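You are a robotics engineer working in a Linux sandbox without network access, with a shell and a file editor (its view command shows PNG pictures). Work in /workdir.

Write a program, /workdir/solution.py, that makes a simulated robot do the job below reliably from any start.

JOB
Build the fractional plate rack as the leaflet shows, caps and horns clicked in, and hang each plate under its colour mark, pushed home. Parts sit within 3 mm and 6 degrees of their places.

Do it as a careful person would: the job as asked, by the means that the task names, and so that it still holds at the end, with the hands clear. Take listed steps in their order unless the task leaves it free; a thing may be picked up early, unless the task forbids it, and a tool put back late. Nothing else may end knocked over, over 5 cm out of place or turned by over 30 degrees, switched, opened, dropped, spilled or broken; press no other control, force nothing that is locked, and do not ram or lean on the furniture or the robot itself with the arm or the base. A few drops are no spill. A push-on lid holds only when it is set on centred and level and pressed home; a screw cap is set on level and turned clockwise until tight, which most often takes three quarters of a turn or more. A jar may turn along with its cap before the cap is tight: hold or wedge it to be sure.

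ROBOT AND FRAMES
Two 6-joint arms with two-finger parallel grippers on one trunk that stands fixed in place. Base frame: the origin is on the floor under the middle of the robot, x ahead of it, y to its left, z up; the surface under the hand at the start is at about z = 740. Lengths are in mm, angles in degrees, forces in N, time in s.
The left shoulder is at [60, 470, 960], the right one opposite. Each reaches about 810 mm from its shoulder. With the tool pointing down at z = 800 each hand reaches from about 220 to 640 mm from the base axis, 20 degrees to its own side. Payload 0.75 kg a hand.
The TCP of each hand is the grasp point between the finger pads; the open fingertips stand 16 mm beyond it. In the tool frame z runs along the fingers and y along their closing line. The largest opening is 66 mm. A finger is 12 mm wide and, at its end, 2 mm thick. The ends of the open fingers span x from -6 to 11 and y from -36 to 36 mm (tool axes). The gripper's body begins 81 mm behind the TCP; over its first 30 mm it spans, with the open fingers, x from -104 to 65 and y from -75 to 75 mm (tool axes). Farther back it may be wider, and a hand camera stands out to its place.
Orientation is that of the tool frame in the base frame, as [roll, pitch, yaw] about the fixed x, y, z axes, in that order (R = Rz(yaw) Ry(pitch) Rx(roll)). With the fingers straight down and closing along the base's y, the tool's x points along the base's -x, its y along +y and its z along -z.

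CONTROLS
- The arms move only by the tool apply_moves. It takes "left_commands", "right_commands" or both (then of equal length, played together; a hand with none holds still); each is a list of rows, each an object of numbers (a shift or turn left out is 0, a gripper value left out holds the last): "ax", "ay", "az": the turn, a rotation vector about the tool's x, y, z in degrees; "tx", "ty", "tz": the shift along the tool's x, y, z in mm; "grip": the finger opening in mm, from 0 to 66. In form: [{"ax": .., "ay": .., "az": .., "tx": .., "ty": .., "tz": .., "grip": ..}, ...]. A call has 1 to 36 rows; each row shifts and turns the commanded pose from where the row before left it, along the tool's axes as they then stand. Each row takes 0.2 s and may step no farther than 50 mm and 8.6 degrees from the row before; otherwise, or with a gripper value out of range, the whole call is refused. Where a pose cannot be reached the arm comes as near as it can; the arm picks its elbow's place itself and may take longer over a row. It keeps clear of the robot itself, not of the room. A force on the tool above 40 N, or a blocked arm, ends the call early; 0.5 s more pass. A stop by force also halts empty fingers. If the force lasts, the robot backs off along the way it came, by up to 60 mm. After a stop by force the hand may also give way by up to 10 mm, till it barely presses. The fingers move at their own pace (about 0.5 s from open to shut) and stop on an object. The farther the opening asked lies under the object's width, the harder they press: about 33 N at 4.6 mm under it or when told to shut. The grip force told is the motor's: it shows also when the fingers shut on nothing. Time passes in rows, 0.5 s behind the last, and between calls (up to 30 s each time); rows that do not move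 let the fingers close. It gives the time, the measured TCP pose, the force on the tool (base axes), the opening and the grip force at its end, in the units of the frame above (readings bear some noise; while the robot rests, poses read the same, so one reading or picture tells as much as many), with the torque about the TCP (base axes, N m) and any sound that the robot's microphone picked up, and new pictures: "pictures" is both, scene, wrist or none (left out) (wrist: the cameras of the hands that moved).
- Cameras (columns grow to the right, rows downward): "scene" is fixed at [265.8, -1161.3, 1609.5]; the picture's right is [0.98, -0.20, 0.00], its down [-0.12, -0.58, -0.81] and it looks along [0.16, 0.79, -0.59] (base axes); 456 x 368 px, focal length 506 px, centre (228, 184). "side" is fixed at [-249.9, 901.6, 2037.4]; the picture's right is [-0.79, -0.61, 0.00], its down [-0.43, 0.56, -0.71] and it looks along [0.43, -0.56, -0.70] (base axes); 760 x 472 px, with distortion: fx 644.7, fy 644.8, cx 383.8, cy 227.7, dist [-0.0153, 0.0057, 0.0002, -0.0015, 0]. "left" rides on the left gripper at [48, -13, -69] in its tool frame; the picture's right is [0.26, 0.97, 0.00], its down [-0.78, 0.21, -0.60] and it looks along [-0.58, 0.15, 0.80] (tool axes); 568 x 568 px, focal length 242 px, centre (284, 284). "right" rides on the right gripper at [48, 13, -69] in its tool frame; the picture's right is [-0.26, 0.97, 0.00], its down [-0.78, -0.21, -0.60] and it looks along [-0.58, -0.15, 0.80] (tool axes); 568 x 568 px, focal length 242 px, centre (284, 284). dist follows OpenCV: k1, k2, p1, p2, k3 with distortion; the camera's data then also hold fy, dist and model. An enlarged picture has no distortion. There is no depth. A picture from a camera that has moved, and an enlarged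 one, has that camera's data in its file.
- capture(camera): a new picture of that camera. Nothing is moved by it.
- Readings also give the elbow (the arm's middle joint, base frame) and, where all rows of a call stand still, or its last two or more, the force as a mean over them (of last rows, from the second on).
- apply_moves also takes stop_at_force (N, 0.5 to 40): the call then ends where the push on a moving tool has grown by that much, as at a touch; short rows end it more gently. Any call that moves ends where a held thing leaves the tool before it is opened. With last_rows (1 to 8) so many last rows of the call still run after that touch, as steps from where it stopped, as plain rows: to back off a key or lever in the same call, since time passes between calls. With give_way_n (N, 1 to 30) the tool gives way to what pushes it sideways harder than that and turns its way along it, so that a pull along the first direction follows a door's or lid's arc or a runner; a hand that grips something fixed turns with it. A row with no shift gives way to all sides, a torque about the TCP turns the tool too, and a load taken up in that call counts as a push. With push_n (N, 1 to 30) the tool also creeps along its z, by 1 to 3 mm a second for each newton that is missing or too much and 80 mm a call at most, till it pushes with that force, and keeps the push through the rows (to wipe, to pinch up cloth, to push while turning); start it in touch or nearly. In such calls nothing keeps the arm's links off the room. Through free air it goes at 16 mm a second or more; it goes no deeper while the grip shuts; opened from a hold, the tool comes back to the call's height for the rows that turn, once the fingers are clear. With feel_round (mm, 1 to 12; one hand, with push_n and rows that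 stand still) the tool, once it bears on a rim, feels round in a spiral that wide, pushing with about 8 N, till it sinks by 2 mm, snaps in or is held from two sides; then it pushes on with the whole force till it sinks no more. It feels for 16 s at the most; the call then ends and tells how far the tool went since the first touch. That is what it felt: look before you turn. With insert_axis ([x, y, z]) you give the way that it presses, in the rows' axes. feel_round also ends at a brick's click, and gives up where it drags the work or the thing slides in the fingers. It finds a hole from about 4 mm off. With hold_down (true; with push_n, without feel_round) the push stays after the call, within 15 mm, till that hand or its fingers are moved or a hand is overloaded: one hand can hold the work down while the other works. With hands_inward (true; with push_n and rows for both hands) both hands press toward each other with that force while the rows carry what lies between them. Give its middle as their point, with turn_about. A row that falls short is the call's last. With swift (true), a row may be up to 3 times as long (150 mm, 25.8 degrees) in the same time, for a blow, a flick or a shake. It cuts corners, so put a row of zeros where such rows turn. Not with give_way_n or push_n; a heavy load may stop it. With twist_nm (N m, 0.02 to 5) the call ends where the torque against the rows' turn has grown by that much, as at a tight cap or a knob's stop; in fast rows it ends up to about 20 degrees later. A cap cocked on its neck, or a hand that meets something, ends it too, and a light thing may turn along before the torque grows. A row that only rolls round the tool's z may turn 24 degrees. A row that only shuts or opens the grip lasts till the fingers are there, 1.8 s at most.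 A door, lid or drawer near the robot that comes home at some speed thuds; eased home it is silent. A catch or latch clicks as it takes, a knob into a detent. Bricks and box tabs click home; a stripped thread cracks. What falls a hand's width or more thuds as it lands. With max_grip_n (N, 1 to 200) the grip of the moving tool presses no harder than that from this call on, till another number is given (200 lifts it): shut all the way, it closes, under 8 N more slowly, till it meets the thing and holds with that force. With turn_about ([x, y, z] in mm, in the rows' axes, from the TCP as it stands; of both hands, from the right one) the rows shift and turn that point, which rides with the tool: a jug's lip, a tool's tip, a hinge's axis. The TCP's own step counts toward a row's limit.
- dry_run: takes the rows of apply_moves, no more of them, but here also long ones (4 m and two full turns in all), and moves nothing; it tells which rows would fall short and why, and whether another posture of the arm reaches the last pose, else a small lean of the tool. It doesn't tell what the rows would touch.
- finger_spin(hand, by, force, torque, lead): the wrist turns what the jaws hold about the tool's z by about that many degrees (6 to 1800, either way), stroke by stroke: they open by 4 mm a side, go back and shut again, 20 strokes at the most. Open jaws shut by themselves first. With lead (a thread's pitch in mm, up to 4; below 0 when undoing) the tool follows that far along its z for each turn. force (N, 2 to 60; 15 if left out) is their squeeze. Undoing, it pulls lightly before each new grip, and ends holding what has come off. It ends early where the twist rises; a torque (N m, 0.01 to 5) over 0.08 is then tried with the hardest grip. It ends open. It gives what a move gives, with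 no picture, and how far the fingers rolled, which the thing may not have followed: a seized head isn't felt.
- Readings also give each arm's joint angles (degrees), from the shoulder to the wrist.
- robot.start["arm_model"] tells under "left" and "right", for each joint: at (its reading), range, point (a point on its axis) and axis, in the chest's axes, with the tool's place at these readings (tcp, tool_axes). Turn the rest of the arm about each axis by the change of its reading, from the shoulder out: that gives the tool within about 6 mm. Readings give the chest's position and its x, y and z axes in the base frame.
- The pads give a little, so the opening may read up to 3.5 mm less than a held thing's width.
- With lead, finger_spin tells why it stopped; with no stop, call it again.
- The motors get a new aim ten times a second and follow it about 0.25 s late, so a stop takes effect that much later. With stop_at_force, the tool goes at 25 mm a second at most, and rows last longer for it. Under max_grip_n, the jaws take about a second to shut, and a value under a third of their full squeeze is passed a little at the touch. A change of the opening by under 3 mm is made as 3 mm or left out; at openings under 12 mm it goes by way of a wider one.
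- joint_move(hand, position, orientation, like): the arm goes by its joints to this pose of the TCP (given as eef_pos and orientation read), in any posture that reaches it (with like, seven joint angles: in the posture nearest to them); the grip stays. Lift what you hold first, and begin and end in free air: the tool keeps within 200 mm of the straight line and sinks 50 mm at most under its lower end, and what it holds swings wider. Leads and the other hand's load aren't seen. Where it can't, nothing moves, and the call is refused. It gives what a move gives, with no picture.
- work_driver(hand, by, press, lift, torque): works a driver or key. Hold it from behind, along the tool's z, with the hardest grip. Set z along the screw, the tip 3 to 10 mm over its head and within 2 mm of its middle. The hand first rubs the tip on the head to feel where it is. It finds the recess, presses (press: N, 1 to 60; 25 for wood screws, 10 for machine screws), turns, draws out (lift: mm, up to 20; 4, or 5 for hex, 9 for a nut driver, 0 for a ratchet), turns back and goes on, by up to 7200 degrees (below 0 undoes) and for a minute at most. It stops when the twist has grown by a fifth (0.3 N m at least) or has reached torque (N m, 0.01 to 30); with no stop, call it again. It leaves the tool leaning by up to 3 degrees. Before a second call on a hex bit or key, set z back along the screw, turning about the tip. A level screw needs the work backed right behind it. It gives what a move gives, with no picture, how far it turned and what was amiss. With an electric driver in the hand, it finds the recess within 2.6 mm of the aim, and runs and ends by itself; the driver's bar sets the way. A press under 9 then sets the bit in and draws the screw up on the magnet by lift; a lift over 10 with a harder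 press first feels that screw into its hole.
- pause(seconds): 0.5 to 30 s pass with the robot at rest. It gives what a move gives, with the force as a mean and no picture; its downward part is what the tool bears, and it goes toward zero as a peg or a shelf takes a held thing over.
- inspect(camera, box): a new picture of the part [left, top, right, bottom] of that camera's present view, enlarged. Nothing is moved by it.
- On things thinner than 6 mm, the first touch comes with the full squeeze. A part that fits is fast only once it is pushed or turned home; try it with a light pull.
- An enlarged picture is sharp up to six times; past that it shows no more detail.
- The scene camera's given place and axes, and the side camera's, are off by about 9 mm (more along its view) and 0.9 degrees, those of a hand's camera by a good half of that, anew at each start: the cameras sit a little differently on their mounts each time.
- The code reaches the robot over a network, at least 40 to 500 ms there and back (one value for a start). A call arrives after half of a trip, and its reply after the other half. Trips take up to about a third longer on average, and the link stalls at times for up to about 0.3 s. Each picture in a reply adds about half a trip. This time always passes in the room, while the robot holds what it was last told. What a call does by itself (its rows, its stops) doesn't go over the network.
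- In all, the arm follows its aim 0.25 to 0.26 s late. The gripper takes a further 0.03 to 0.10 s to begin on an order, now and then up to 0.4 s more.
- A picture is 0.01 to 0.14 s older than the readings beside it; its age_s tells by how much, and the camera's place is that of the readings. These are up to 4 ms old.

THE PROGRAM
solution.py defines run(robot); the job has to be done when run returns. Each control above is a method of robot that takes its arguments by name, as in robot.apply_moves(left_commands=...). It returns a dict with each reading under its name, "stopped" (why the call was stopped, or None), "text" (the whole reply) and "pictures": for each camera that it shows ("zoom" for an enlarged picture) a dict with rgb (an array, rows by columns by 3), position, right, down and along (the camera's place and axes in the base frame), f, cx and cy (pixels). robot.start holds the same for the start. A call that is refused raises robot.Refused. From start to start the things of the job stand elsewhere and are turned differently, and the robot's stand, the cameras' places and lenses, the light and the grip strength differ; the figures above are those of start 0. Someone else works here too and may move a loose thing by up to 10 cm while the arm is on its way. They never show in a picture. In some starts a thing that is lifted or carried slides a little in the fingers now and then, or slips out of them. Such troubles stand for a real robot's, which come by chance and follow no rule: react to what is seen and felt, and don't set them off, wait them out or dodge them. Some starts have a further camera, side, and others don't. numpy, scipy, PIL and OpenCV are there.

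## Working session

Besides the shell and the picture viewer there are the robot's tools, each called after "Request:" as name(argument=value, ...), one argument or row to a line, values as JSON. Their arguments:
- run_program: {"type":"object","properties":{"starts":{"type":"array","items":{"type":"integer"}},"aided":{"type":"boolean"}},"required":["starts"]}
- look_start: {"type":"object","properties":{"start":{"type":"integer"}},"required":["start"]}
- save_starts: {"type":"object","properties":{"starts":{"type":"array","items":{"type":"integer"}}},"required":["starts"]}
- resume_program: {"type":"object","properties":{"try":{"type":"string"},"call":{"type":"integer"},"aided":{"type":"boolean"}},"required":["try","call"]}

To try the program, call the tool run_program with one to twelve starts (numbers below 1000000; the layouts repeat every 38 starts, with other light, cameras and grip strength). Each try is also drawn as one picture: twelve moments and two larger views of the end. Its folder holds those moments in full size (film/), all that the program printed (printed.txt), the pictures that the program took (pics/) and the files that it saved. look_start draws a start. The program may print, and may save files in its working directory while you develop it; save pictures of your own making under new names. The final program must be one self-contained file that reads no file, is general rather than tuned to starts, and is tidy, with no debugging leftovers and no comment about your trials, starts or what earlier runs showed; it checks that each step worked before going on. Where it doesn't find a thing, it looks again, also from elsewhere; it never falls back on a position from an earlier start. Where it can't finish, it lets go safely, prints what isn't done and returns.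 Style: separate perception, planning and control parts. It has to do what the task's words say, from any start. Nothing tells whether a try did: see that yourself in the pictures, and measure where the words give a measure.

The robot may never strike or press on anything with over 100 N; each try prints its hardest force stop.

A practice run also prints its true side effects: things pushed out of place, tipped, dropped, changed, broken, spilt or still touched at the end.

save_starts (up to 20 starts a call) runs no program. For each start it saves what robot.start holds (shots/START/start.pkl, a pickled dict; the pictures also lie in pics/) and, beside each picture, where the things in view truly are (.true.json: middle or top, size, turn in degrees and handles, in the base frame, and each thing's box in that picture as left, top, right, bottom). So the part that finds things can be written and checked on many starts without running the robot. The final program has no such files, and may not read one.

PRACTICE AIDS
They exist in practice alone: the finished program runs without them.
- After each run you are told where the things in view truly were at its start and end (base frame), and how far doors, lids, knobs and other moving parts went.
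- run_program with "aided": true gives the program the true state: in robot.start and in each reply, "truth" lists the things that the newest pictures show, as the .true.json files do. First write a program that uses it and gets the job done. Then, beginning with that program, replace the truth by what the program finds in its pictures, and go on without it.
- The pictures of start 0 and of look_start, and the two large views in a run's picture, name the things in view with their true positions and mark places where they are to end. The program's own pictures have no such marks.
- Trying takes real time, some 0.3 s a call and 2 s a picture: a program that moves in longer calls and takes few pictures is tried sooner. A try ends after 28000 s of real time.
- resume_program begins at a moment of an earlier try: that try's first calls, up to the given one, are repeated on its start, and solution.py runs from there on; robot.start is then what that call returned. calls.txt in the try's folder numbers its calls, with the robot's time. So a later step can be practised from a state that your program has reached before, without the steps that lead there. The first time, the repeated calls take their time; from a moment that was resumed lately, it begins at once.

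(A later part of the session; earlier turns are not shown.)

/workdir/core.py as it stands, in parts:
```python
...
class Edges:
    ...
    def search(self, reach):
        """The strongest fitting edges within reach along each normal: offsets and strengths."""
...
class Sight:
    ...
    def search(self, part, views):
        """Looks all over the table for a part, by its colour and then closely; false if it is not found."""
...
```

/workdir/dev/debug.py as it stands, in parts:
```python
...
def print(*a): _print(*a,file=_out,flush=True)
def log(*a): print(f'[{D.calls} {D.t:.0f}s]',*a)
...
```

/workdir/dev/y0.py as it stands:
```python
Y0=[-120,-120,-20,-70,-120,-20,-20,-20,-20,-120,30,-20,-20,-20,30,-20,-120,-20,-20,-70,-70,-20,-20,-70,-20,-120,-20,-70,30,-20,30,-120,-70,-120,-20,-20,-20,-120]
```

```bash
cd /workdir && grep -ah "heard" runs/02[0-9]_*/log.txt runs/031_*/log.txt | sed 's/.*heard/heard/' | sort | uniq -c; for s in 2 10 101 102 103 18 20; do echo "## $s"; grep -a "push\|heard\|=== STEP" runs/031_start$s/log.txt | awk '/STEP 6/{exit} {print}' | grep -v "push 18\|STEP 0" | sed -e 's/^\[\([0-9]*\) [0-9]*s\] */\1 /' -e 's/  */ /g' | cut -c1-90 | grep -A30 "STEP [1]" | head -24; done
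```

```text
      1 heard: pop
     90 heard: snap
      1 heard: snap | stopped in row 1 (right hand): the arm was blocked; the commanded pose is now the measured one
      1 heard: snap | stopped in row 3 (right hand): the arm was blocked; the commanded pose is now the measured one
      2 heard: snap | stopped in row 4 (right hand): the arm was blocked; the commanded pose is now the measured one
      2 heard: snap, pop
      1 heard: thud
## 2
52 === STEP 1 the left cap
98 TEXT heard: snap
98 l push 20 moved [-0.5 0.7 -0.9 0.1 0.5 -0.2] F[-3.1 1.7 15.3] g29.5
99 l push 0 moved [-0.2 -0.2 -0.2 0. 0.1 -0. ] F[-3.6 2.5 0.3] g29.5
103 === STEP 2 the right cap
122 TEXT heard: snap
122 r push 20 moved [ 0. -0.6 -1.2 0. 0.4 -0.1] F[-0.9 -1.8 14.1] g29.5
123 r push 0 moved [-0.3 0.1 0. -0. 0. -0. ] F[ 0.2 0.2 -0.5] g29.5
128 === STEP 3 the horn under the white mark
149 r push 17 moved [ 0.3 -0.2 0.2 0.2 0.1 -0. ] F[-8. 1.9 -4.4] g46.8
150 r push 21 moved [ 0. 0.2 0.2 0.2 0.1 -0.1] F[-7. 3.5 -2.2] g46.8
151 TEXT heard: snap
151 r push 25 moved [ 1.2 -0.6 0.2 0. -0.1 0.1] F[-8. 2.2 -4.3] g46.8
152 r push 0 moved [-0.3 0. -0.2 -0. 0.1 0. ] F[ 1.5 2.9 -3.7] g46.8
153 l push 0 moved [-0.5 -0.8 -0.7 -0.1 0.1 -0.1] F[ 2.9 -2.3 -0.8] g0.0
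161 === STEP 4 the horn under the orange mark
195 l push 17 moved [ 0.4 -0.2 -0.3 0. 0.2 0.2] F[-11.6 6.4 0.1] g46.8
196 l push 21 moved [ 0.1 0.4 0. -0. 0.1 0.1] F[-11.8 5.5 -0.6] g46.8
197 TEXT heard: snap
197 l push 25 moved [ 1.3 0. 0.4 0. 0.1 -0. ] F[-10.8 3.9 -0.5] g46.8
198 l push 0 moved [-0. 0.5 0.1 0. -0. 0. ] F[-0.9 3.4 0.5] g46.8
199 r push 0 moved [-0.7 1. 0.1 0.1 0.2 0.2] F[-5.8 -5.2 0.3] g0.0
207 === STEP 5 the horn under the teal mark
231 r push 17 moved [ 0.7 -0.1 0.8 0.1 0.1 -0.1] F[-5.1 6.5 -3.7] g46.6
## 10
54 === STEP 1 the left cap
91 TEXT heard: snap
91 l push 20 moved [-0.7 0.4 -1.5 0.3 0.4 -0. ] F[-5.8 4.4 13.4] g29.6
92 l push 0 moved [-0.2 -0.1 0.2 0. 0. -0. ] F[-2. 3.2 -1.7] g29.6
96 === STEP 2 the right cap
115 TEXT heard: snap
115 r push 20 moved [-0.4 -0.4 -1.5 -0.5 0.2 0.1] F[-6.4 -4.9 16.4] g29.6
116 r push 0 moved [-0.2 0.1 0.1 -0.2 0.2 0.1] F[-12.9 -9.7 -1. ] g29.6
121 === STEP 3 the horn under the white mark
144 TEXT heard: snap
144 r push 17 moved [ 8.7 -1.9 2.1 0.7 -0.5 -0.1] F[-5.5 -2.2 -8.3] g46.4
145 r push 0 moved [ 0.2 0.1 -0.4 0. 0. 0. ] F[-0.6 -1.9 -3.4] g46.4
146 l push 0 moved [ 0. -0.2 0.3 -0.2 0.3 0.2] F[ 5.3 -2.2 -1.8] g0.0
152 === STEP 4 the horn under the orange mark
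185 l push 17 moved [ 0.9 -0.1 0.1 -0.3 0.1 0.2] F[-10.8 -0.4 0.4] g46.4
186 TEXT heard: snap
186 l push 21 moved [ 1.1 0.5 0. -0.1 0.1 0. ] F[-9. 3. 0.] g46.4
187 l push 0 moved [0. 0. 0. 0. 0. 0.] F[-0.6 -1.1 -0.1] g46.4
188 r push 0 moved [ 0.3 0.5 0.6 0.2 0.4 -0.2] F[-2. -2.9 1.2] g0.0
196 === STEP 5 the horn under the teal mark
248 r push 0 moved [-0.9 0.2 0.3 0.1 0.2 0.4] F[-1.4 -0.7 0.2] g0.0
269 l push 17 moved [ 1.8 -0.1 2.1 -0.3 -0.2 0.4] F[-10.2 3. 0.1] g46.7
270 TEXT heard: snap
270 l push 21 moved [ 1.3 0.3 1.1 -0.1 -0.3 0. ] F[-11. 0.8 1.4] g46.7
## 101
51 === STEP 1 the left cap
72 TEXT heard: snap
72 r push 20 moved [ 0.2 0.3 -1.1 -0. 0. -0. ] F[ 1.6 2.4 12.5] g29.7
73 r push 0 moved [-0. 0.1 -0.1 -0. 0.2 -0.1] F[6.8 6.3 1.5] g29.7
77 === STEP 2 the right cap
97 TEXT heard: snap
97 r push 20 moved [-0.3 -0.3 -1.3 -0.1 0.1 0. ] F[ 5.4 0.9 13.9] g29.4
98 r push 0 moved [-0.1 0.1 0. 0.1 0. -0. ] F[-0.3 0.2 -1. ] g29.4
102 === STEP 3 the horn under the white mark
122 r push 17 moved [ 0.4 0.3 0.4 -0. 0.2 -0.1] F[-9.8 -0.7 -7.5] g47.0
123 r push 21 moved [-0.2 -0.1 0.2 -0. 0.2 -0.1] F[-13. -1.1 -8.5] g47.0
124 r push 25 moved [ 0.1 -0.2 0.4 -0. 0.2 -0.2] F[-9.9 -1.2 -9. ] g47.0
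125 TEXT heard: snap, pop
125 r push 29 moved [ 1.8 -0.4 1.3 -0.3 -0. 0.2] F[-12.9 -4.9 -5.1] g47.0
126 r push 0 moved [-0. 0.3 1.6 -0.4 0.2 -0. ] F[-9.2 -7.7 0. ] g47.0
127 l push 0 moved [-0.1 -0.1 0.5 0.1 -0. 0.2] F[ 2.7 -3.2 -0.4] g0.0
148 === STEP 1 the left cap
162 === STEP 4 the horn under the orange mark
185 r push 17 moved [ 0.3 0.1 0.2 0.1 0.1 -0.1] F[-11.6 -4.5 -3.9] g46.4
186 r push 21 moved [ 0.1 0.1 0.3 -0. -0.1 -0.1] F[-5.6 2. -2.3] g46.4
187 TEXT heard: snap
187 r push 26 moved [ 1.2 -0.2 0. 0.1 -0.1 0. ] F[-9.6 -1.5 -6.2] g46.4
188 r push 0 moved [-0.1 -0.3 0.1 -0. -0. -0. ] F[ 0.7 -0.4 -1.9] g46.4
189 l push 0 moved [-0.1 0. 0.7 0.1 -0.2 -0.1] F[ 0.6 -2. -1.2] g0.0
## 102
54 === STEP 1 the left cap
105 TEXT heard: snap
105 l push 20 moved [ 0.5 0.3 -2.5 0.2 0. -0.2] F[ 2.2 -0.6 12.8] g30.0
106 l push 0 moved [-0.2 -0.1 0.1 -0. 0.1 0.1] F[-8.4 6.6 -1.6] g30.0
111 === STEP 2 the right cap
149 TEXT heard: snap
149 r push 20 moved [-0.4 -0.6 -1.4 -0.1 0.2 0. ] F[-0.8 0.1 13.4] g29.6
150 r push 0 moved [-0.1 0.1 -0. 0.1 0.1 -0.1] F[-0.8 0. 0.1] g29.6
154 === STEP 3 the horn under the white mark
174 r push 17 moved [ 0.4 0.2 0.2 0.2 0. -0.2] F[-9.8 -1.3 -4.6] g47.0
175 r push 21 moved [-0.1 0.2 0.5 0.2 0.1 -0.2] F[-7.9 1.1 -3.6] g47.0
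176 TEXT heard: snap
176 r push 25 moved [ 1.2 -0.5 0.5 0. -0.2 -0. ] F[-12.6 -6.1 -8. ] g47.0
177 r push 0 moved [ 0. -0.1 -0.1 -0.1 -0. -0. ] F[ 1.9 1. -2.1] g47.0
178 l push 0 moved [-0.2 -0. 0.4 -0. 0.1 -0.2] F[-4.3 4.1 1.6] g0.0
186 === STEP 4 the horn under the orange mark
219 l push 17 moved [ 1. 0. -0.3 -0. 0.1 -0.1] F[-9.5 0.7 -0.2] g47.0
220 TEXT heard: snap
220 l push 21 moved [ 1.6 0.4 0.4 -0.1 -0.1 -0.1] F[-10.7 1.9 1.1] g47.0
221 l push 0 moved [-0.4 0. 0.2 0. -0. 0.1] F[-2.3 5.3 0.4] g47.0
222 r push 0 moved [ 0.6 0.2 0.4 -0.1 -0.1 -0. ] F[-3.6 -4.2 0.6] g0.0
230 === STEP 5 the horn under the teal mark
251 r push 17 moved [ 1.1 -0. 0.9 0.1 0. -0.5] F[-8.6 -0.3 -4.8] g47.0
252 r push 21 moved [ 0.1 -0.4 0.2 0. 0.2 0.1] F[-7.2 2. -3.5] g47.0
## 103
69 === STEP 1 the left cap
89 TEXT heard: snap
89 l push 20 moved [-0.3 0.5 -0.8 0.1 0.2 -0.1] F[-4.6 3.3 14.4] g29.6
90 l push 0 moved [-0.1 -0.1 -0.1 0. 0.1 -0. ] F[-5.7 3.7 -0.2] g29.6
95 === STEP 2 the right cap
135 TEXT heard: snap
135 r push 20 moved [ 0.1 -0.3 -1.7 -0. 0.1 0. ] F[ 0. -0.4 11.5] g29.6
136 r push 0 moved [-0.1 0.2 0.2 -0.1 0.1 0.1] F[ 0.1 1.7 -0.9] g29.6
140 === STEP 3 the horn under the white mark
163 r push 17 moved [ 0.7 -0.5 0.3 -0. 0.1 -0. ] F[-11.3 -2.2 -3.6] g47.0
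164 r push 21 moved [ 0.1 -0. 0.2 -0. 0.1 -0.1] F[-9.3 -1.3 -4.5] g47.0
165 TEXT heard: snap
165 r push 25 moved [ 1.1 -0. 0.5 0.2 -0.2 0.2] F[-6.8 2.3 -5.7] g47.0
166 r push 0 moved [-0.1 -0. -0.1 -0.1 -0. -0. ] F[ 1.6 0.5 -1.6] g47.0
167 l push 0 moved [-0.5 -0.7 -0.2 -0. 0.1 0.1] F[-4.1 4. 0.2] g0.0
175 === STEP 4 the horn under the orange mark
211 r push 0 moved [-0.2 0. 0.4 0.1 0.2 -0.1] F[-4.1 -1.9 -0.3] g0.0
235 r push 0 moved [-0.2 -0. 0.5 0. 0.1 0.1] F[-6.7 -4.5 1.2] g0.0
253 l push 17 moved [ 0.5 -0.8 0.1 -0.1 0. 0.1] F[-10.9 1.5 0.3] g46.4
254 l push 21 moved [ 0. -0.1 0. -0.1 0.1 0.1] F[-13.8 7.2 -0.2] g46.4
255 TEXT heard: snap
255 l push 25 moved [ 1.3 0.6 0.3 -0.1 0.1 0.1] F[-11.3 4.8 0.4] g46.4
256 l push 0 moved [0. 0.7 0.3 0.1 0.1 0.1] F[-3.6 7.4 0.1] g46.4
257 r push 0 moved [-0.4 0.2 0.5 -0.1 0.3 0.1] F[-5.7 -5.5 -0.1] g0.0
## 18
55 === STEP 1 the left cap
94 TEXT heard: snap
94 l push 20 moved [ 0.6 0.2 -1.3 -0.1 -0.1 0. ] F[ 4.2 -2.6 14.7] g29.7
95 l push 0 moved [-0.1 -0. 0.2 -0.1 0. -0. ] F[ 6.5 -4.5 4.3] g29.7
99 === STEP 2 the right cap
120 TEXT heard: snap
120 r push 20 moved [ 0.6 -0.2 -1.5 0.3 0.1 -0.3] F[ 4.2 0.7 15.4] g29.7
121 r push 0 moved [-0.2 0.1 0.2 0. -0.1 0.1] F[-2.7 -1.1 1.8] g29.7
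125 === STEP 3 the horn under the white mark
146 r push 17 moved [ 1.3 -0.4 -0. 0.4 -0.2 -0.4] F[ 0. 9.3 -2. ] g46.9
147 r push 21 moved [-0.2 -0.2 -0. 0.4 -0.1 -0.3] F[-3.4 5.4 -5.2] g46.9
148 TEXT heard: snap
148 r push 25 moved [ 0.9 0.2 -0. 0.3 -0.1 0.3] F[-5.3 5.4 -5.7] g46.9
149 r push 0 moved [ 0. 0.1 -0.6 0. -0. 0.1] F[ 4.7 5.2 -1.7] g46.9
150 l push 0 moved [ 0.3 -0.4 1.6 -0. -0. -0.3] F[-5.7 6.3 0.8] g0.0
158 === STEP 4 the horn under the orange mark
196 l push 17 moved [ 0.4 0.1 0.3 -0.1 0.1 0. ] F[-10.4 2. 0.8] g46.4
197 TEXT heard: snap
197 l push 21 moved [ 1.3 0.1 0.2 0. 0. -0.1] F[-8.6 -0.2 1. ] g46.4
198 l push 0 moved [-0.2 -0.3 0. -0. -0.1 -0. ] F[ 1.1 -2.7 -0.2] g46.4
199 r push 0 moved [-0.6 -1.1 0.5 0.3 -0.2 -0.4] F[9.5 9.5 0.3] g0.0
207 === STEP 5 the horn under the teal mark
235 TEXT heard: snap
235 r push 17 moved [ 2.8 -0.9 2.1 -0.3 0.3 0.3] F[-13.4 -5.5 1.5] g46.9
## 20
51 === STEP 1 the left cap
70 TEXT heard: snap
70 l push 20 moved [-0.2 0.3 -1.3 0.3 0.2 -0. ] F[-3.5 2.8 14.9] g29.6
71 l push 0 moved [-0.3 0.1 0.3 -0. 0.1 -0. ] F[-8.8 6.4 -2.1] g29.6
75 === STEP 2 the right cap
95 TEXT heard: snap
95 r push 20 moved [-0.1 -0.5 -1. -0. 0.1 -0. ] F[-1.1 -0.3 15.1] g29.6
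96 r push 0 moved [-0.2 0.1 0. -0. 0.1 0. ] F[4.4 2.7 2.2] g29.6
101 === STEP 3 the horn under the white mark
126 l push 0 moved [-0.1 0.1 0.4 0.1 0.1 -0.1] F[-2.4 2.6 0.6] g0.0
144 r push 17 moved [ 1.3 -0.3 0.6 0.2 -0.1 -0.2] F[-5.3 1.7 -5.6] g46.9
145 r push 21 moved [ 0. 0.1 0.2 0.1 0. -0.2] F[-6.8 2. -6.5] g46.9
146 TEXT heard: snap, pop
146 r push 25 moved [ 1.4 -0.5 0.3 0. -0.1 0.2] F[-7. -0.3 -7.7] g46.9
147 TEXT heard: snap
147 r push 0 moved [-0.5 -0.2 -0.1 -0. 0.1 -0.1] F[ 0.9 1.2 -3.3] g46.9
148 l push 0 moved [ 0.1 -0.1 0.5 -0.1 -0.1 0.1] F[ 3.1 -2.8 0.2] g0.0
164 === STEP 4 the horn under the orange mark
201 r push 0 moved [ 0.3 -0.1 0.1 0. 0.1 -0.2] F[-2.4 -1.7 0.2] g0.0
223 r push 0 moved [ 0.5 -0. 0.1 0. 0.1 -0.2] F[-1.3 -1.4 -0.8] g0.0
246 r push 0 moved [ 0.1 0.1 0.1 0.2 0.3 -0.1] F[-7.5 -6.8 0.4] g0.0
263 l push 17 moved [ 0.4 0.4 0.2 -0.1 -0. 0.1] F[-11.3 3.6 0.3] g46.2
264 TEXT heard: snap
264 l push 21 moved [ 0.9 0.4 -0. -0. 0.1 -0.1] F[-9.7 2.7 0.1] g46.2
```

```bash
cd /workdir && sed -n '/^class Drive/,$p' parts/40_arm.py
```

```text
class Drive:
    """Turns wanted joint angles and forces into rows.

    A joint comes to rest at its command plus its sag, less its play in the direction of its last
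    move, less what it yields to a load.  Sag, play and any drift of the commanded pose are learnt
    from the readings.  A load is a point in the tool's frame and the force that the tool exerts there.
    """

    SAG, PLAY, AIM = (slice(k, k + 6) for k in (0, 6, 12))
    SAG_SIGMA, JITTER, LEAST_MOVE = np.full(6, 0.35 * DEG), 0.06 * DEG, 0.15 * DEG
    TREMOR, DRIFT = spread(0.55, 0.15), spread(0.3, 0.03)
    STIFFNESS = 1000 * np.array([75.0, 220.0, 250.0, 70.0, 115.0, 60.0])
    LONGEST_ROW, WIDEST_ROW = 48.0, 8.3 * DEG

    def __init__(self, side, q):
        self.side, self.lead, self.weight = side, np.zeros(6), None
        self.state = Belief(np.r_[np.zeros(6), np.array([0.37, 0.76, 0.5, 0.22, 0.22, 0.37]) * DEG, np.zeros(6)],
                            np.r_[self.SAG_SIGMA, np.array([4, 10, 6, 3, 3, 4]) * 0.01 * DEG, np.zeros(6)])
        self.restart(q, 4.0)

    def _yielded(self, q, load):
        if load is None:
            return np.zeros(6)
        point, force = load
        wrench = np.r_[force, np.cross(forward(self.side, q)[:3, :3] @ point, force)]
        return wrench @ pose_slopes(partial(forward, self.side), q) / self.STIFFNESS

    def _play(self, q):
        """The shoulder's play grows with the reach, and the tool's tremor shakes some of each joint's away."""
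        to_joints = np.linalg.inv(pose_slopes(partial(forward, self.side), q))
        reach = UPPER_ARM * np.sin(q[1] + ELBOW_OFFSET) + FOREARM * np.sin(q[1] + q[2])
        play = self.state.mean[self.PLAY] * [1, 0.3 + reach / 640, 1, 1, 1, 1]
        return np.maximum(play - 0.5 * np.sqrt(np.diag(to_joints @ self.TREMOR @ to_joints.T)), 0.02 * DEG)

    def _toward(self, q):
        """The rows that take the commanded pose to where it brings the joints to some angles."""
        command = q + self.lead * self._play(q) - self.state.mean[self.SAG] + self._yielded(q, self.weight)
        start, way, rows = self.aim, difference(forward(self.side, command), self.aim), []
        count = int(max(np.linalg.norm(way[:3]) / self.LONGEST_ROW, np.linalg.norm(way[3:]) / self.WIDEST_ROW)) + 1
        for k in range(1, count + 1):
            aim = moved(start, way * k / count)
            step, self.aim = inverse(self.aim) @ aim, aim
            rows.append(dict(zip(('tx', 'ty', 'tz', 'ax', 'ay', 'az'), np.r_[step[:3, 3], rotvec(step) / DEG].tolist())))
        return rows

    def moving(self, path):
        """The rows that take the joints along a path that begins where they are."""
        rows = []
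        for before, q in zip(path, path[1:]):
            self.lead = np.clip(self.lead + 2 * (q - before) / self.LEAST_MOVE, -1, 1)
            self.state.fade(self.SAG, np.exp(-abs(q - before)[1:5].sum() / (120 * DEG)), self.SAG_SIGMA)
            rows += self._toward(q)
        return rows

    def pressing(self, q, point, force):
        """The fewest rows that have the tool, held up where it is, exert a force."""
        before, after, rows = self.pressed, self._yielded(q, (point, force)), []
        way = difference(forward(self.side, q + after), forward(self.side, q + before))
        for yielded in np.linspace(before, after, int(np.linalg.norm(way[:3]) / 40) + 2)[1:]:
            self.lead = np.clip(yielded / self.LEAST_MOVE, -1, 1)
            rows += self._toward(q + yielded)
        self.pressed = after
        return rows

    def learn(self, q):
        """Takes in where the joints came to rest with nothing in their way."""
        commanded = backward(self.side, self.aim)
        if commanded is None:
            return
        play, to_joints = self._play(q), np.linalg.inv(pose_slopes(partial(forward, self.side), commanded))
        gap = commanded + self.state.mean[self.SAG] - self._yielded(q, self.weight) - q
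        driven = abs(self.lead) == 1
        self.lead = np.where(driven, self.lead, np.clip(gap / play, -1, 1))
        astray = np.linalg.norm(forward(self.side, q + gap - self.lead * play)[:3, 3] - forward(self.side, q)[:3, 3])
        self.state.covariance[self.AIM, self.AIM] += self.DRIFT + (astray > 20) * spread(astray, astray / 10)
        self.state.observe(np.c_[np.eye(6), -np.diag(self.lead), to_joints], self.lead * play - gap,
                           to_joints @ self.TREMOR @ to_joints.T + np.diag(np.where(driven, 1, 5) * self.JITTER) ** 2)
        self.aim = moved(self.aim, self.state.mean[self.AIM])
        self.state.mean[self.AIM] = 0

    def restart(self, q, doubt):
        """Takes the commanded pose to be the measured one, within some millimetres."""
        self.aim, self.pressed = forward(self.side, q), np.zeros(6)
        self.state.fade(self.AIM, 0.0, sigmas(doubt, doubt / 10))

    def bear(self, weight):
        self.weight = weight
        self.state.covariance[self.SAG, self.SAG] += np.diag((self.SAG_SIGMA / 2) ** 2)
```

```bash
cd /workdir && dev/lg 31 150 163 101 | cut -c1-200; dev/lg 31 98 102 101 | grep meas | cut -c1-200; grep -a "^\[\(129\|130\) " runs/031_start101/log.txt | cut -c1-200; ls runs/031_start101/d1[3-6]*; cat dev/exp1.py; dev/lg 31 150 166 20 | grep "meas\|REV" | cut -c1-200
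```

```text
150 rack q0.82/483 d[0.7 0.2 -0. 0. -0. -0.1] at [0.1 0.6 0.] [0. -0. 0.] 
154 guesses 10@0.3,114 9@0.5,116 6@0.7,120
154 meas cap q0.74/39 d[0.2 0.4 0.2 -0.4 -0.1 -0.2] at [0.3 168. 113.7] r[-0.4 -0.1 -0.2] err [0.3 1. 0.2] yaw 91.0 tilt 0 
155 l move 137 err [-2. 0.4 -1.9 0.2 0.4 0.2] F[-0.4 0.8 2.3] g65.9
157 guesses 71@0.3,114 69@-0.2,115 -51@0.7,124
157 meas cap q0.87/193 d[0.2 0.2 0.1 -0.9 -0. 0.5] at [0.3 167.7 113.6] r[-0.9 -0. 0.5] err [0.3 0.7 0.1] yaw 91.0 tilt 0 
158 l move 138 err [0.3 1.7 -0.8 0.1 -0.1 -0.1] F[0.9 -2.1 -3.8] g65.9
160 guesses 54@1.2,114 51@0.0,116 45@-1.2,118
160 meas cap q0.90/135 d[1.1 -0.5 0.5 -0.4 0.4 0.1] at [1.2 -166.9 114.] r[-0.6 -0.6 -179.9] err [0.2 0. -0.5] yaw 90.0 tilt 0 
162 guesses 90@-31.3,67 88@-32.2,68 -28@-40.2,68
162 meas horn q0.90/222 d[0.8 -0.4 -1. 0. -0.3 0.1] at [-31.3 -111.8 67.3] r[-0.4 -0.3 0.1] 
162 === STEP 4 the horn under the orange mark
162 grasp horn 3.2 right w47.4 q[-10 39 92 23 35 -30] z[0.3 0.2 -0.9] q[50 45 73 -7 36 55] z[0.3 0.3 -0.9]
163 r move 495 err [-1.7 2.1 -4.6 1. 0.7 0.] F[2. -0.5 3.5] g65.9
102 meas cap q0.87/241 d[-0.4 -0. 0.2 -0.4 -0.1 0.4] at [-0.4 -167. 113.7] r[0.1 -0.7 -179.6] err [-0.4 -0. 0.2] yaw 90.0 tilt 0 
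[129 199s]    bear left q0.70/254 [ 0.  -0.  -0.1  0.  -0.   0. ]
[130 199s]    bear right q0.80/50 [ 0.  -0.   0.1 -0.1 -0.   0. ]
[130 199s]  rack q0.72/975 d[-0.4  4.   0.   0.  -0.   0.2] at [-0.4  4.   0. ] [ 0.  -0.   0.2] 
runs/031_start101/d130_rack.jpg
runs/031_start101/d135_horn.jpg
runs/031_start101/d137_rack.jpg
runs/031_start101/d141_horn.jpg
runs/031_start101/d144_horn.jpg
runs/031_start101/d148_cap.jpg
runs/031_start101/d150_rack.jpg
runs/031_start101/d154_cap.jpg
runs/031_start101/d157_cap.jpg
runs/031_start101/d160_cap.jpg
runs/031_start101/d162_horn.jpg
import numpy as np, cv2
from scipy.spatial.transform import Rotation
np.set_printoptions(precision=1,suppress=True)
out=open('log.txt','w')
def run(robot):
    S={'r':robot.start}
    def R(side): return Rotation.from_euler('xyz',S['r'][side+'_orientation'],degrees=True).as_matrix()
    def rep(side,tag):
        r=S['r'];extra=[l for l in r['text'].split('\n') if l.startswith(('heard','stopped'))]
        print(tag,np.array(r[side+'_eef_pos']),np.array(r[side+'_wrist_force']),r[side+'_grip_width'],r[side+'_grasp_force'],extra,file=out,flush=True)
    def mv(side,d,n=1,grip=None):
        v=R(side).T@np.array(d,float)/n;rows=[dict(tx=v[0],ty=v[1],tz=v[2]) for _ in range(n)]
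        if grip is not None: rows[0]['grip']=grip
        S['r']=robot.apply_moves(**{side+'_commands':rows});rep(side,str(d))
    def pic(cam,name,box=None):
        r=robot.inspect(camera=cam,box=box)['pictures']['zoom'] if box else robot.capture(camera=cam)['pictures'][cam]
        cv2.imwrite(name+'.png',r['rgb'][:,:,::-1])
    t=robot.start['time_s']
    exec(open('/dev/null').read())
    if abs(t-259.6)<.3:
        pic('left','x0',[180,160,380,360])
        mv('left',[0,0,0],1,5);pic('left','x1',[180,160,380,360])
        for k in range(5): mv('left',[0,0,6])
        pic('left','x2',[180,160,380,360])
    if abs(t-258.4)<.3:
        for k in range(10):
            mv('left',[0,0,6]);pic('left',f'x{k}',[180,160,380,360])
    if abs(t-580.5)<.3:
        for k in range(9):
            mv('right',[4,0,0]);pic('right',f'x{k}',[180,160,380,360])
            if S['r']['stopped']: break
156 meas horn q0.90/332 d[0. -0.4 -0.3 0. -0.2 0.3] at [-32.2 -112.4 68.] r[0.7 -0.2 0.3] 
156 === REVIEW 3
160 meas cap q0.85/197 d[0.4 0.4 -0.1 -0.4 -1.3 -0.1] at [0.4 167.4 113.4] r[-2. 0.6 179.9] err [0.4 0.3 -0.1] yaw -90.0 tilt 0 
162 meas cap q0.87/144 d[0.8 -0.6 0.1 -0.4 0.6 0.4] at [0.8 -167.6 113.6] r[-0.4 0.6 0.4] err [0.7 -0.7 0.1] yaw 90.0 tilt 0 
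164 meas horn q0.89/244 d[0.2 -1.3 -0.3 0. -0.1 0.3] at [-32. -113.3 68.] r[0.7 -0.1 0.3] 
```

View /workdir/runs/031_start101/d130_rack.jpg

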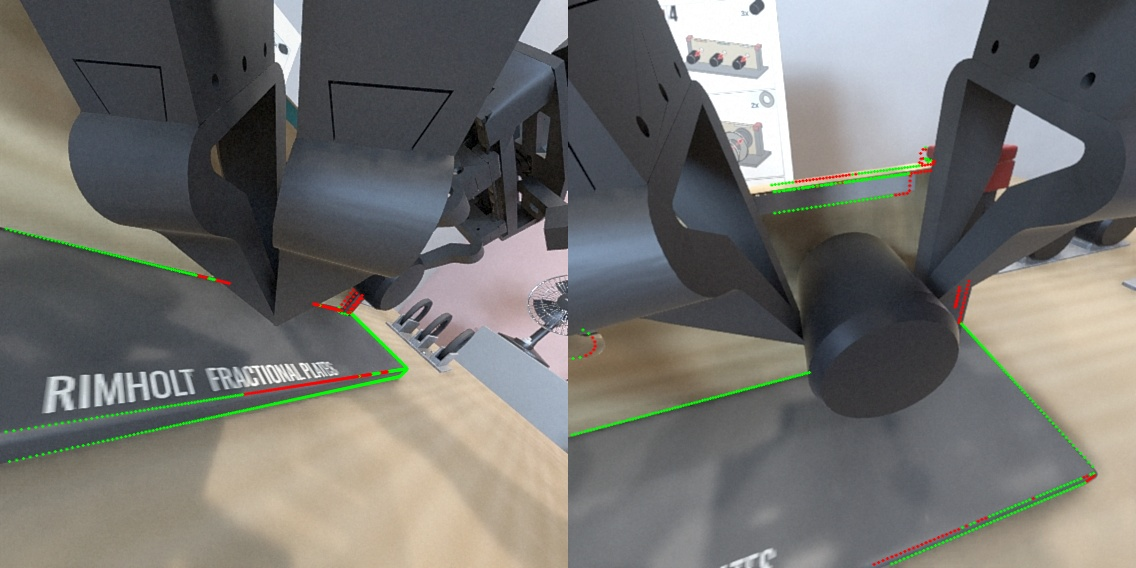

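```bash
cd /workdir && grep -ah " rack q" runs/031_*/log.txt | sed -e 's/  */ /g' | cut -c1-120; python3 - <<'E'
import re,glob,numpy as np
L=[]
for f in glob.glob('/workdir/runs/031_*/log.txt'):
    for l in open(f,errors='ignore'):
        m=re.search(r'\[(\d+) .*([lr]) move (\d+) err \[([^\]]*)\]',l)
        if m: L.append((int(m[3]),np.linalg.norm(np.array(m[4].split(),float)[:3]),f[18:30],m[1]))
for lo,hi in ((0,20),(20,50),(50,130),(130,2000)):
    A=sorted([a for a in L if lo<=a[0]<hi],key=lambda a:-a[1]);e=np.array([a[1] for a in A])
    print(lo,hi,len(e),np.percentile(e,[50,90,99]).round(1),[(round(a[1]),a[2],a[3]) for a in A[:10]])
E
```

```text
[149 239s] rack q0.83/957 d[ 0.3 -0.1 -0. -0. 0. 0.1] at [0. 0. 0.] [0. 0. 0.] 
[191 320s] rack q0.85/845 d[ 0.5 -0.8 0. -0. 0. 0.3] at [ 0.5 -0.8 0. ] [-0. 0. 0.3] 
[206 346s] rack q0.80/655 d[-0.7 -0. -0. -0. -0. -0.1] at [ 0.5 -0.8 0. ] [-0. 0. 0.3] 
[252 427s] rack q0.74/1209 d[-0.1 0.2 -0. 0. -0. -0.2] at [ 0.5 -0.8 0. ] [-0. 0. 0.3] 
[275 469s] rack q0.80/1080 d[-0.4 -0.5 0. -0. 0. -0.3] at [ 0.1 -1.3 0. ] [-0. 0. 0.] 
[504 861s] rack q0.71/763 d[ 1.1 0.8 -0. 0. -0. 0.2] at [ 1.2 -0.5 0. ] [-0. 0. 0.3] 
[515 871s] rack q0.71/817 d[ 0.1 0.3 -0. 0. -0. 0. ] at [ 1.2 -0.5 0. ] [-0. 0. 0.3] 
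[523 877s] rack q0.71/808 d[ 0.1 0.2 -0. 0. -0. 0. ] at [ 1.2 -0.5 0. ] [-0. 0. 0.3] 
[531 883s] rack q0.71/811 d[ 0.1 0.1 -0. 0. -0. 0. ] at [ 1.2 -0.5 0. ] [-0. 0. 0.3] 
[539 889s] rack q0.71/795 d[ 0.1 0.1 -0. 0. -0. 0. ] at [ 1.2 -0.5 0. ] [-0. 0. 0.3] 
[547 896s] rack q0.71/790 d[ 0.2 0.1 -0. 0. -0. 0.1] at [ 1.2 -0.5 0. ] [-0. 0. 0.3] 
[555 902s] rack q0.71/788 d[ 0.2 0.1 -0. 0. -0. 0. ] at [ 1.2 -0.5 0. ] [-0. 0. 0.3] 
[130 199s] rack q0.72/975 d[-0.4 4. 0. 0. -0. 0.2] at [-0.4 4. 0. ] [ 0. -0. 0.2] 
[137 206s] rack q0.85/795 d[-0.1 -3.6 -0. 0. -0. -0. ] at [-0.5 0.4 0. ] [ 0. -0. 0.1] 
[150 221s] rack q0.82/483 d[ 0.7 0.2 -0. 0. -0. -0.1] at [0.1 0.6 0. ] [ 0. -0. 0.] 
[192 284s] rack q0.85/607 d[ 0.8 -0.5 0. -0. 0. 0.2] at [0.9 0. 0. ] [ 0. -0. 0.2] 
[224 335s] rack q0.81/873 d[-0.7 -0.5 0. 0. 0. -0.2] at [ 0.2 -0.5 0. ] [0. 0. 0.1] 
[252 383s] rack q0.74/811 d[ 0.8 1.2 -0. -0. -0. 0.4] at [1. 0.7 0. ] [0. 0. 0.4] 
[383 602s] rack q0.67/518 d[-0.1 -0.1 0. -0. -0. -0.2] at [1. 0.7 0. ] [0. 0. 0.4] 
[710 1155s] rack q0.63/1008 d[ 0.3 -0.1 -0. -0. -0. -0.1] at [1. 0.7 0. ] [0. 0. 0.4] 
[81 105s] rack q0.81/235 d[-0.4 1.9 0. -0. 0. 0.4] at [-0.4 1.9 0. ] [-0. 0. 0.4] 
[181 260s] rack q0.85/905 d[ 0.1 -0.5 0. -0. -0. -0.4] at [-0.2 1.4 0. ] [-0. 0. -0.] 
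[225 336s] rack q0.83/941 d[ 0.4 -1.2 0. -0. 0. 0.1] at [0.2 0.1 0. ] [-0. 0. 0.1] 
[259 395s] rack q0.80/820 d[-0.4 0. 0. 0. 0. -0.2] at [0.2 0.1 0. ] [-0. 0. 0.1] 
[170 274s] rack q0.87/838 d[ 0.2 0. 0. 0. -0. -0. ] at [0. 0. 0.] [0. 0. 0.] 
[215 368s] rack q0.75/976 d[ 0.6 0.9 -0. 0. -0. 0.1] at [0. 0. 0.] [0. 0. 0.] 
[239 416s] rack q0.76/978 d[ 0.5 0.8 -0. 0. -0. 0.1] at [0. 0. 0.] [0. 0. 0.] 
[260 452s] rack q0.80/879 d[0.2 0. 0. 0. 0. 0.1] at [0. 0. 0.] [0. 0. 0.] 
[296 520s] rack q0.83/829 d[-0.5 0. 0. 0. 0. 0. ] at [0. 0. 0.] [0. 0. 0.] 
[153 216s] rack q0.89/754 d[ 0.4 -0.7 -0. 0. -0. 0.1] at [0. 0. 0.] [0. 0. 0.] 
[202 300s] rack q0.84/983 d[-0. -0.8 0. 0. -0. 0.1] at [0. 0. 0.] [0. 0. 0.] 
[240 369s] rack q0.75/1256 d[0. 0.2 0. 0. 0. 0. ] at [0. 0. 0.] [0. 0. 0.] 
[156 282s] rack q0.84/928 d[-0.1 -0.2 -0. -0. 0. 0.1] at [0. 0. 0.] [0. 0. 0.] 
[202 379s] rack q0.80/876 d[ 0.3 -0.3 0. -0. 0. 0.2] at [0. 0. 0.] [0. 0. 0.] 
[239 452s] rack q0.75/744 d[-0.1 0.8 0. 0. 0. 0.2] at [0. 0. 0.] [0. 0. 0.] 
[449 855s] rack q0.68/708 d[ 1.4 0.6 -0. -0. -0. 0.3] at [ 1.4 0.6 -0. ] [-0. -0. 0.3] 
[459 865s] rack q0.66/781 d[-0.1 -0.3 -0. -0. -0. -0. ] at [ 1.4 0.6 -0. ] [-0. -0. 0.3] 
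[469 876s] rack q0.68/762 d[-0.2 -0.1 -0. -0. -0. -0. ] at [ 1.4 0.6 -0. ] [-0. -0. 0.3] 
[486 896s] rack q0.69/706 d[ 0.2 0.3 -0. -0. -0. -0. ] at [ 1.4 0.6 -0. ] [-0. -0. 0.3] 
[496 906s] rack q0.68/982 d[-0.1 -0.1 -0. -0. -0. -0. ] at [ 1.4 0.6 -0. ] [-0. -0. 0.3] 
[506 917s] rack q0.65/770 d[-0. -0.2 -0. -0. -0. 0. ] at [ 1.4 0.6 -0. ] [-0. -0. 0.3] 
[516 927s] rack q0.66/756 d[-0. -0.6 0. 0. -0. 0. ] at [ 1.4 0.6 -0. ] [-0. -0. 0.3] 
[130 191s] rack q0.80/901 d[ 0.1 -0. -0. 0. -0. 0. ] at [0. 0. 0.] [0. 0. 0.] 
[151 222s] rack q0.84/915 d[-0. 0.4 0. 0. -0. 0.1] at [0. 0. 0.] [0. 0. 0.] 
[205 311s] rack q0.79/857 d[ 0.7 0.7 -0. -0. -0. 0.1] at [ 0.7 0.7 -0. ] [-0. -0. 0.1] 
[227 350s] rack q0.78/849 d[-0.1 -0. -0. -0. -0. -0. ] at [ 0.7 0.7 -0. ] [-0. -0. 0.1] 
[250 390s] rack q0.79/902 d[-0.1 0.1 -0. 0. -0. 0. ] at [ 0.7 0.7 -0. ] [-0. -0. 0.1] 
[269 418s] rack q0.85/909 d[-0.3 -1.1 0. 0. 0. 0.1] at [ 0.4 -0.4 0. ] [ 0. -0. 0.2] 
[302 472s] rack q0.82/707 d[-0.4 -0. 0. 0. 0. -0.1] at [ 0.4 -0.4 0. ] [ 0. -0. 0.2] 
[109 206s] rack q0.77/921 d[ 0.4 0.3 -0. -0. -0. -0. ] at [0. 0. 0.] [0. 0. 0.] 
[111 206s] rack q0.77/900 d[ 0.3 0.1 -0. -0. -0. -0. ] at [0. 0. 0.] [0. 0. 0.] 
[113 206s] rack q0.77/903 d[ 0.2 0.1 -0. -0. -0. -0. ] at [0. 0. 0.] [0. 0. 0.] 
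[115 206s] rack q0.77/903 d[ 0.2 0.1 -0. -0. -0. -0.1] at [0. 0. 0.] [0. 0. 0.] 
[117 206s] rack q0.77/912 d[ 0.2 0.1 -0. -0. -0. -0. ] at [0. 0. 0.] [0. 0. 0.] 
[119 206s] rack q0.77/912 d[ 0.2 0.1 -0. -0. -0. -0.1] at [0. 0. 0.] [0. 0. 0.] 
[121 206s] rack q0.77/912 d[ 0.2 0.1 -0. -0. -0. -0.1] at [0. 0. 0.] [0. 0. 0.] 
[81 135s] rack q0.79/276 d[-0.5 2.1 0. 0. 0. 0.4] at [-0.5 2.1 0. ] [0. 0. 0.4] 
[114 176s] rack q0.78/936 d[ 1. -1.3 0. -0. -0. -0.4] at [0.6 0.9 0. ] [-0. -0. 0.1] 
[116 176s] rack q0.78/929 d[-0.1 -0.1 0. -0. -0. -0. ] at [0.6 0.9 0. ] [-0. -0. 0.1] 
[118 176s] rack q0.78/928 d[ 0. -0.1 -0. -0. -0. -0. ] at [0.6 0.9 0. ] [-0. -0. 0.1] 
[120 176s] rack q0.79/927 d[ 0. -0.2 -0. -0. -0. -0. ] at [0.6 0.9 0. ] [-0. -0. 0.1] 
[122 176s] rack q0.79/925 d[-0. -0.2 0. -0. -0. -0. ] at [0.6 0.9 0. ] [-0. -0. 0.1] 
[124 176s] rack q0.79/925 d[-0. -0.2 -0. -0. -0. -0. ] at [0.6 0.9 0. ] [-0. -0. 0.1] 
[126 176s] rack q0.79/925 d[-0. -0.3 -0. -0. -0. -0. ] at [0.6 0.9 0. ] [-0. -0. 0.1] 
[28 4s] rack q0.79/364 d[ 0.2 -0.4 -0. -0. 0. 0.1] at [0. 0. 0.] [0. 0. 0.] 
[30 4s] rack q0.79/363 d[ 0.2 -0.3 -0. -0. 0. 0.1] at [0. 0. 0.] [0. 0. 0.] 
[32 4s] rack q0.78/363 d[ 0.2 -0.4 -0. -0. 0. 0.1] at [0. 0. 0.] [0. 0. 0.] 
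[34 4s] rack q0.78/362 d[ 0.2 -0.3 -0. -0. 0. 0.1] at [0. 0. 0.] [0. 0. 0.] 
[36 4s] rack q0.78/362 d[ 0.2 -0.3 -0. -0. 0. 0.1] at [0. 0. 0.] [0. 0. 0.] 
[38 4s] rack q0.78/363 d[ 0.1 -0.2 -0. -0. 0. 0.1] at [0. 0. 0.] [0. 0. 0.] 
[40 4s] rack q0.78/363 d[ 0.1 -0.2 -0. -0. 0. 0.1] at [0. 0. 0.] [0. 0. 0.] 
0 20 598 [ 1.3  2.9 20.3] [(36, 'start2/log.t', '464'), (25, 'start2/log.t', '521'), (25, 'start2/log.t', '511'), (24, 'start10/log.', '511'), (23, 'start2/log.t', '523'), (21, 'start2/log.t', '482'), (20, 'start2/log.t', '474'), (20, 'start2/log.t', '481'), (20, 'start2/log.t', '445'), (20, 'start2/log.t', '444')]
20 50 390 [ 1.8  4.5 15.3] [(57, 'start2/log.t', '491'), (41, 'start10/log.', '502'), (38, 'start2/log.t', '454'), (26, 'start2/log.t', '501'), (14, 'start10/log.', '33'), (12, 'start10/log.', '509'), (11, 'start18/log.', '33'), (11, 'start2/log.t', '33'), (10, 'start6/log.t', '35'), (9, 'start10/log.', '118')]
50 130 332 [2.6 4.5 6.3] [(10, 'start20/log.', '99'), (8, 'start101/log', '266'), (7, 'start102/log', '650'), (6, 'start102/log', '109'), (6, 'start18/log.', '669'), (6, 'start18/log.', '633'), (6, 'start101/log', '669'), (6, 'start103/log', '355'), (6, 'start10/log.', '119'), (6, 'start6/log.t', '88')]
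130 2000 790 [ 3.4  7.8 11.4] [(17, 'start20/log.', '36'), (14, 'start10/log.', '35'), (13, 'start10/log.', '289'), (12, 'start20/log.', '212'), (12, 'start102/log', '273'), (12, 'start6/log.t', '37'), (12, 'start10/log.', '82'), (11, 'start18/log.', '253'), (11, 'start20/log.', '111'), (11, 'start20/log.', '133')]
```

```bash
cd /workdir && for s in 2 10 101 102 103 18 20; do grep -a "touch \|push 17\|touch plan" runs/031_start$s/log.txt | grep -a -B3 "push 17" | grep -av "^--" | sed -e 's/^\[\([0-9]*\) [0-9]*s\] */\1 /' -e 's/  */ /g' -e 's/dq\[[^]]*\]//' | awk '/plan/{p=$4" "$5" "$6" "$7" "$8} /touch [0-9]/{t=$0} /push 17/{print "'$s'",t," | brace",p}' | cut -c1-150; done; cat dev/ed.py; cat dev/plan.py
```

```text
2 148 r touch 14 err [-0.6 1. -0.4 -0. 0.2 0.1]  F[-9.1 -9.2 0.1] g46.8  | brace left [-65.3 -2. 15.4] [
2 194 l touch 15 err [ 0.2 0.1 -0.1 -0.1 -0. 0.2]  F[-6.5 8.6 3.4] g46.8  | brace right [ 2.7 77. 115.4]
2 230 r touch 14 err [-1. 0.5 -0.4 0.1 0.1 -0. ]  F[-10.1 -11.5 1. ] g46.6  | brace left [-67.5 150. 12.3] [
10 143 r touch 7 err [-7.3 0.8 -1.3 -0.7 0.8 -0.5]  F[-17.2 -16. 6.4] g46.4  | brace left [ 2.7 -45.4 112.9]
10 184 l touch 12 err [-1.6 0.4 -1.1 -0.1 0.1 -0.1]  F[-6.6 6.6 3.4] g46.4  | brace right [ -2.9 77.5 114.9]
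10 268 l touch 7 err [-2.7 0.8 -3.8 0.4 0.4 0.1]  F[-6.4 12.3 3.3] g46.7  | brace right [ -2.9 77.5 114.9]
101 121 r touch 13 err [-0.8 0.9 0.3 -0.1 -0.1 -0.1]  F[-8.1 -4.5 0.9] g47.0  | brace left [-65.3 -2. 15.4] [
101 184 r touch 14 err [-1.3 1. -0.1 -0.2 0.1 0.1]  F[-10.3 -11. 1.8] g46.4  | brace left [-68.1 179.4 12.8] [
101 216 r touch 13 err [-1.3 0.7 -0.5 -0.1 0.1 0.2]  F[-8.6 -6.6 1.5] g46.7  | brace left [-67.1 149.8 12.3] [
102 173 r touch 14 err [-0.1 0.5 -0.4 -0.1 0.1 -0.3]  F[-7.2 -6. 1. ] g47.0  | brace left [-65.6 28.8 14.7] [
102 218 l touch 15 err [ 0.1 0.8 -0.1 -0.1 -0.1 0.1]  F[-4.7 7.5 2.7] g47.0  | brace right [ 2.5 78.4 115.4]
102 250 r touch 13 err [-1.2 1. 0. -0. 0.1 0.1]  F[-8.3 -8.7 0.8] g47.0  | brace left [-67.6 150. 12.3] [
103 162 r touch 13 err [-0.8 0.7 -0.1 -0.1 0.1 -0.2]  F[-9.8 -5.2 2. ] g47.0  | brace left [-65.1 27.4 14.7] [
103 252 l touch 12 err [-2.3 0. -1.6 0.1 0. -0.2]  F[-6.7 9.9 2.4] g46.4  | brace right [ 2.8 107.4 115.1]
103 288 r touch 14 err [-0.7 0.3 0.1 -0.2 0.2 -0.1]  F[-8.4 -8.8 1.5] g47.0  | brace left [-67.5 150. 12.3] [
18 145 r touch 14 err [-1. -0.9 0.2 0.1 -0. 0.3]  F[-8. -6.6 -0.1] g46.9  | brace left [-70.9 27. 14.3] [
18 195 l touch 13 err [-1.8 -1.2 -1.2 -0. 0. 0.2]  F[-5.7 7.3 2.6] g46.4  | brace right [ 2.7 77. 115.4]
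18 234 r touch 8 err [-0.6 0.2 -2.6 -0.4 0.3 -0.1]  F[-3.6 -3.1 3.2] g46.9  | brace right [ 2.7 77. 115.4]
20 143 r touch 13 err [-1.7 0.5 -0.6 0. 0. 0. ]  F[-7.8 -6.4 0.6] g46.9  | brace left [-65.1 27.3 14.7] [
20 262 l touch 14 err [-1.1 0.3 -0.9 0.2 0.3 0. ]  F[-7.2 8.6 5. ] g46.2  | brace right [ 3.3 108.1 115.1]
20 295 r touch 14 err [-0.6 0.1 -0.3 -0.1 0. -0.1]  F[-9.6 -8.9 1.3] g46.9  | brace left [-67.6 149.4 12.3] [
def sub(f,a,b,n=1):
    f='/workdir/'+f;s=open(f).read();assert a in s,(f,a);open(f,'w').write(s.replace(a,b) if n==0 else s.replace(a,b,n))
def between(f,a,b,new):
    f='/workdir/'+f;s=open(f).read();i=s.index(a);j=s.index(b,i) if b else len(s);open(f,'w').write(s[:i]+new+s[j:])
from g import *
from y0 import Y0
import time,json,glob,os
class R: pass
def setup(s):
    r=R();r.start=pickle.load(open(f'/workdir/shots/{s}/start.pkl','rb'));w=Worker(r)
    sc=Scene(pose([490,Y0[s],740]));T={}
    for f in glob.glob(f'/workdir/shots/{s}/**/*.true.json',recursive=True):
        j=json.load(open(f))
        for t in (j if isinstance(j,list) else j.get('things',j)): T[(t['name'],tuple(round(x) for x in t['centre']))]=t
    for t in T.values():
        if 'cap' in t['name']: sc.parts.append(Part('cap',on_table(*t['centre'][:2],t['yaw']*DEG,11)))
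        if 'panel' in t['name'] and t['tilt']==90: sc.parts[0].pose=on_table(*t['centre'][:2],(t['yaw']+90)*DEG,t['centre'][2]-790)
    w.scene=w.sight.scene=sc;w.planner=Planner(sc,w.arms)
    for a in w.arms.values(): a.q=w.rest_posture(a)
    return w
def qs(arm,T): return ','.join(str(int(round(v))) for v in arm.calibration.joints(T)[2:]/DEG)+'z'+','.join(f'{v:.1f}' for v in T[:3,2])
def show(t):
    if t.arm is None: return 'NONE'
    return f'{t.cost:.1f} {t.arm.side[0]} w{t.grasp.width:.0f} '+' '.join(qs(t.arm,T) for T in t.tools)
def hold(part,t):
    a=t.arm;a.q=a.calibration.joints(t.tools[0]);a.opening=t.grasp.width;a.take(part,t.grasp);return a
def dry(s,upto=19,verbose=True):
    w=setup(s);pl=w.planner;job=Job(w);out=[]
    for k,st in enumerate(job.steps[:upto]):
        t0=time.time();free=[p for p in w.scene.parts if p.kind==st.kind and not p.built]
        part,t=pl.picking(free,st.place);txt=show(t);a=hold(part,t);t=pl.placing(a,st.place)
        if not t.arm:
            try:
                if st.kind in ROUND:
                    T,t=pl.handover(a,a.twin,st.place);txt+=' HANDOVER '+qs(a,T)+' > '+show(t);a.held=None;part.pose=T@a.hold
                    t=pl.placing(hold(part,t),st.place);t.arm.held=None
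                else:
                    p,t=pl.stopover(part,st.place,partial(pl.placing,a));txt+=f' STOPOVER {p.pose[:3,3]} '+show(t);part.pose=p.pose;t=pl.transfer(part,[place_of(part),st.place])
                txt+=' > '+show(t)
            except Trouble as e: txt+=' NONE '+str(e);t=NO_TRANSFER
        a.held=None
        st.part=part
        if t.arm and st.kind=='horn':
            a=t.arm;a.opening=47;a.q=a.calibration.joints(shifted(t.tools[-1],[-15,0,0]));part.pose=shifted(st.seat,[-15,0,0])
            c,p=min((pl.press(b,b.pose,touches(e,-EZ,70),-15*EZ,a) for b,e in st.spots().items()),key=lambda x:x[0])
            txt+=' BRACE '+(f'{c:.1f} {(apply(p[1],TIP)-w.scene.base.position).round()} {qs(*p)} gap{arms_gap(p[0],[p[0].calibration.joints(p[1])],a,a.q,True):.0f}' if p else 'NONE')
        part.pose=st.seat;part.built=True
        if st.kind in RINGS and (st.free>44 or st.kind=="white"):
            c,p=pl.press(part,part.pose,touches_along_horn(st.on_horn(st.free-st.ring.thickness/2)),28*EX);txt+=' PRESS '+(f'{c:.1f} {p[0].side[0]} {qs(*p)}' if p else 'NONE')
        if verbose or 'NONE' in txt or 'OVER' in txt: print(' ',s,k,st.kind,txt,f'{time.time()-t0:.0f}s',flush=True)
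if __name__=='__main__':
    for s in sys.argv[1:]: print('start',s,Y0[int(s)]);dry(int(s),int(os.environ.get('UPTO',19)))
```

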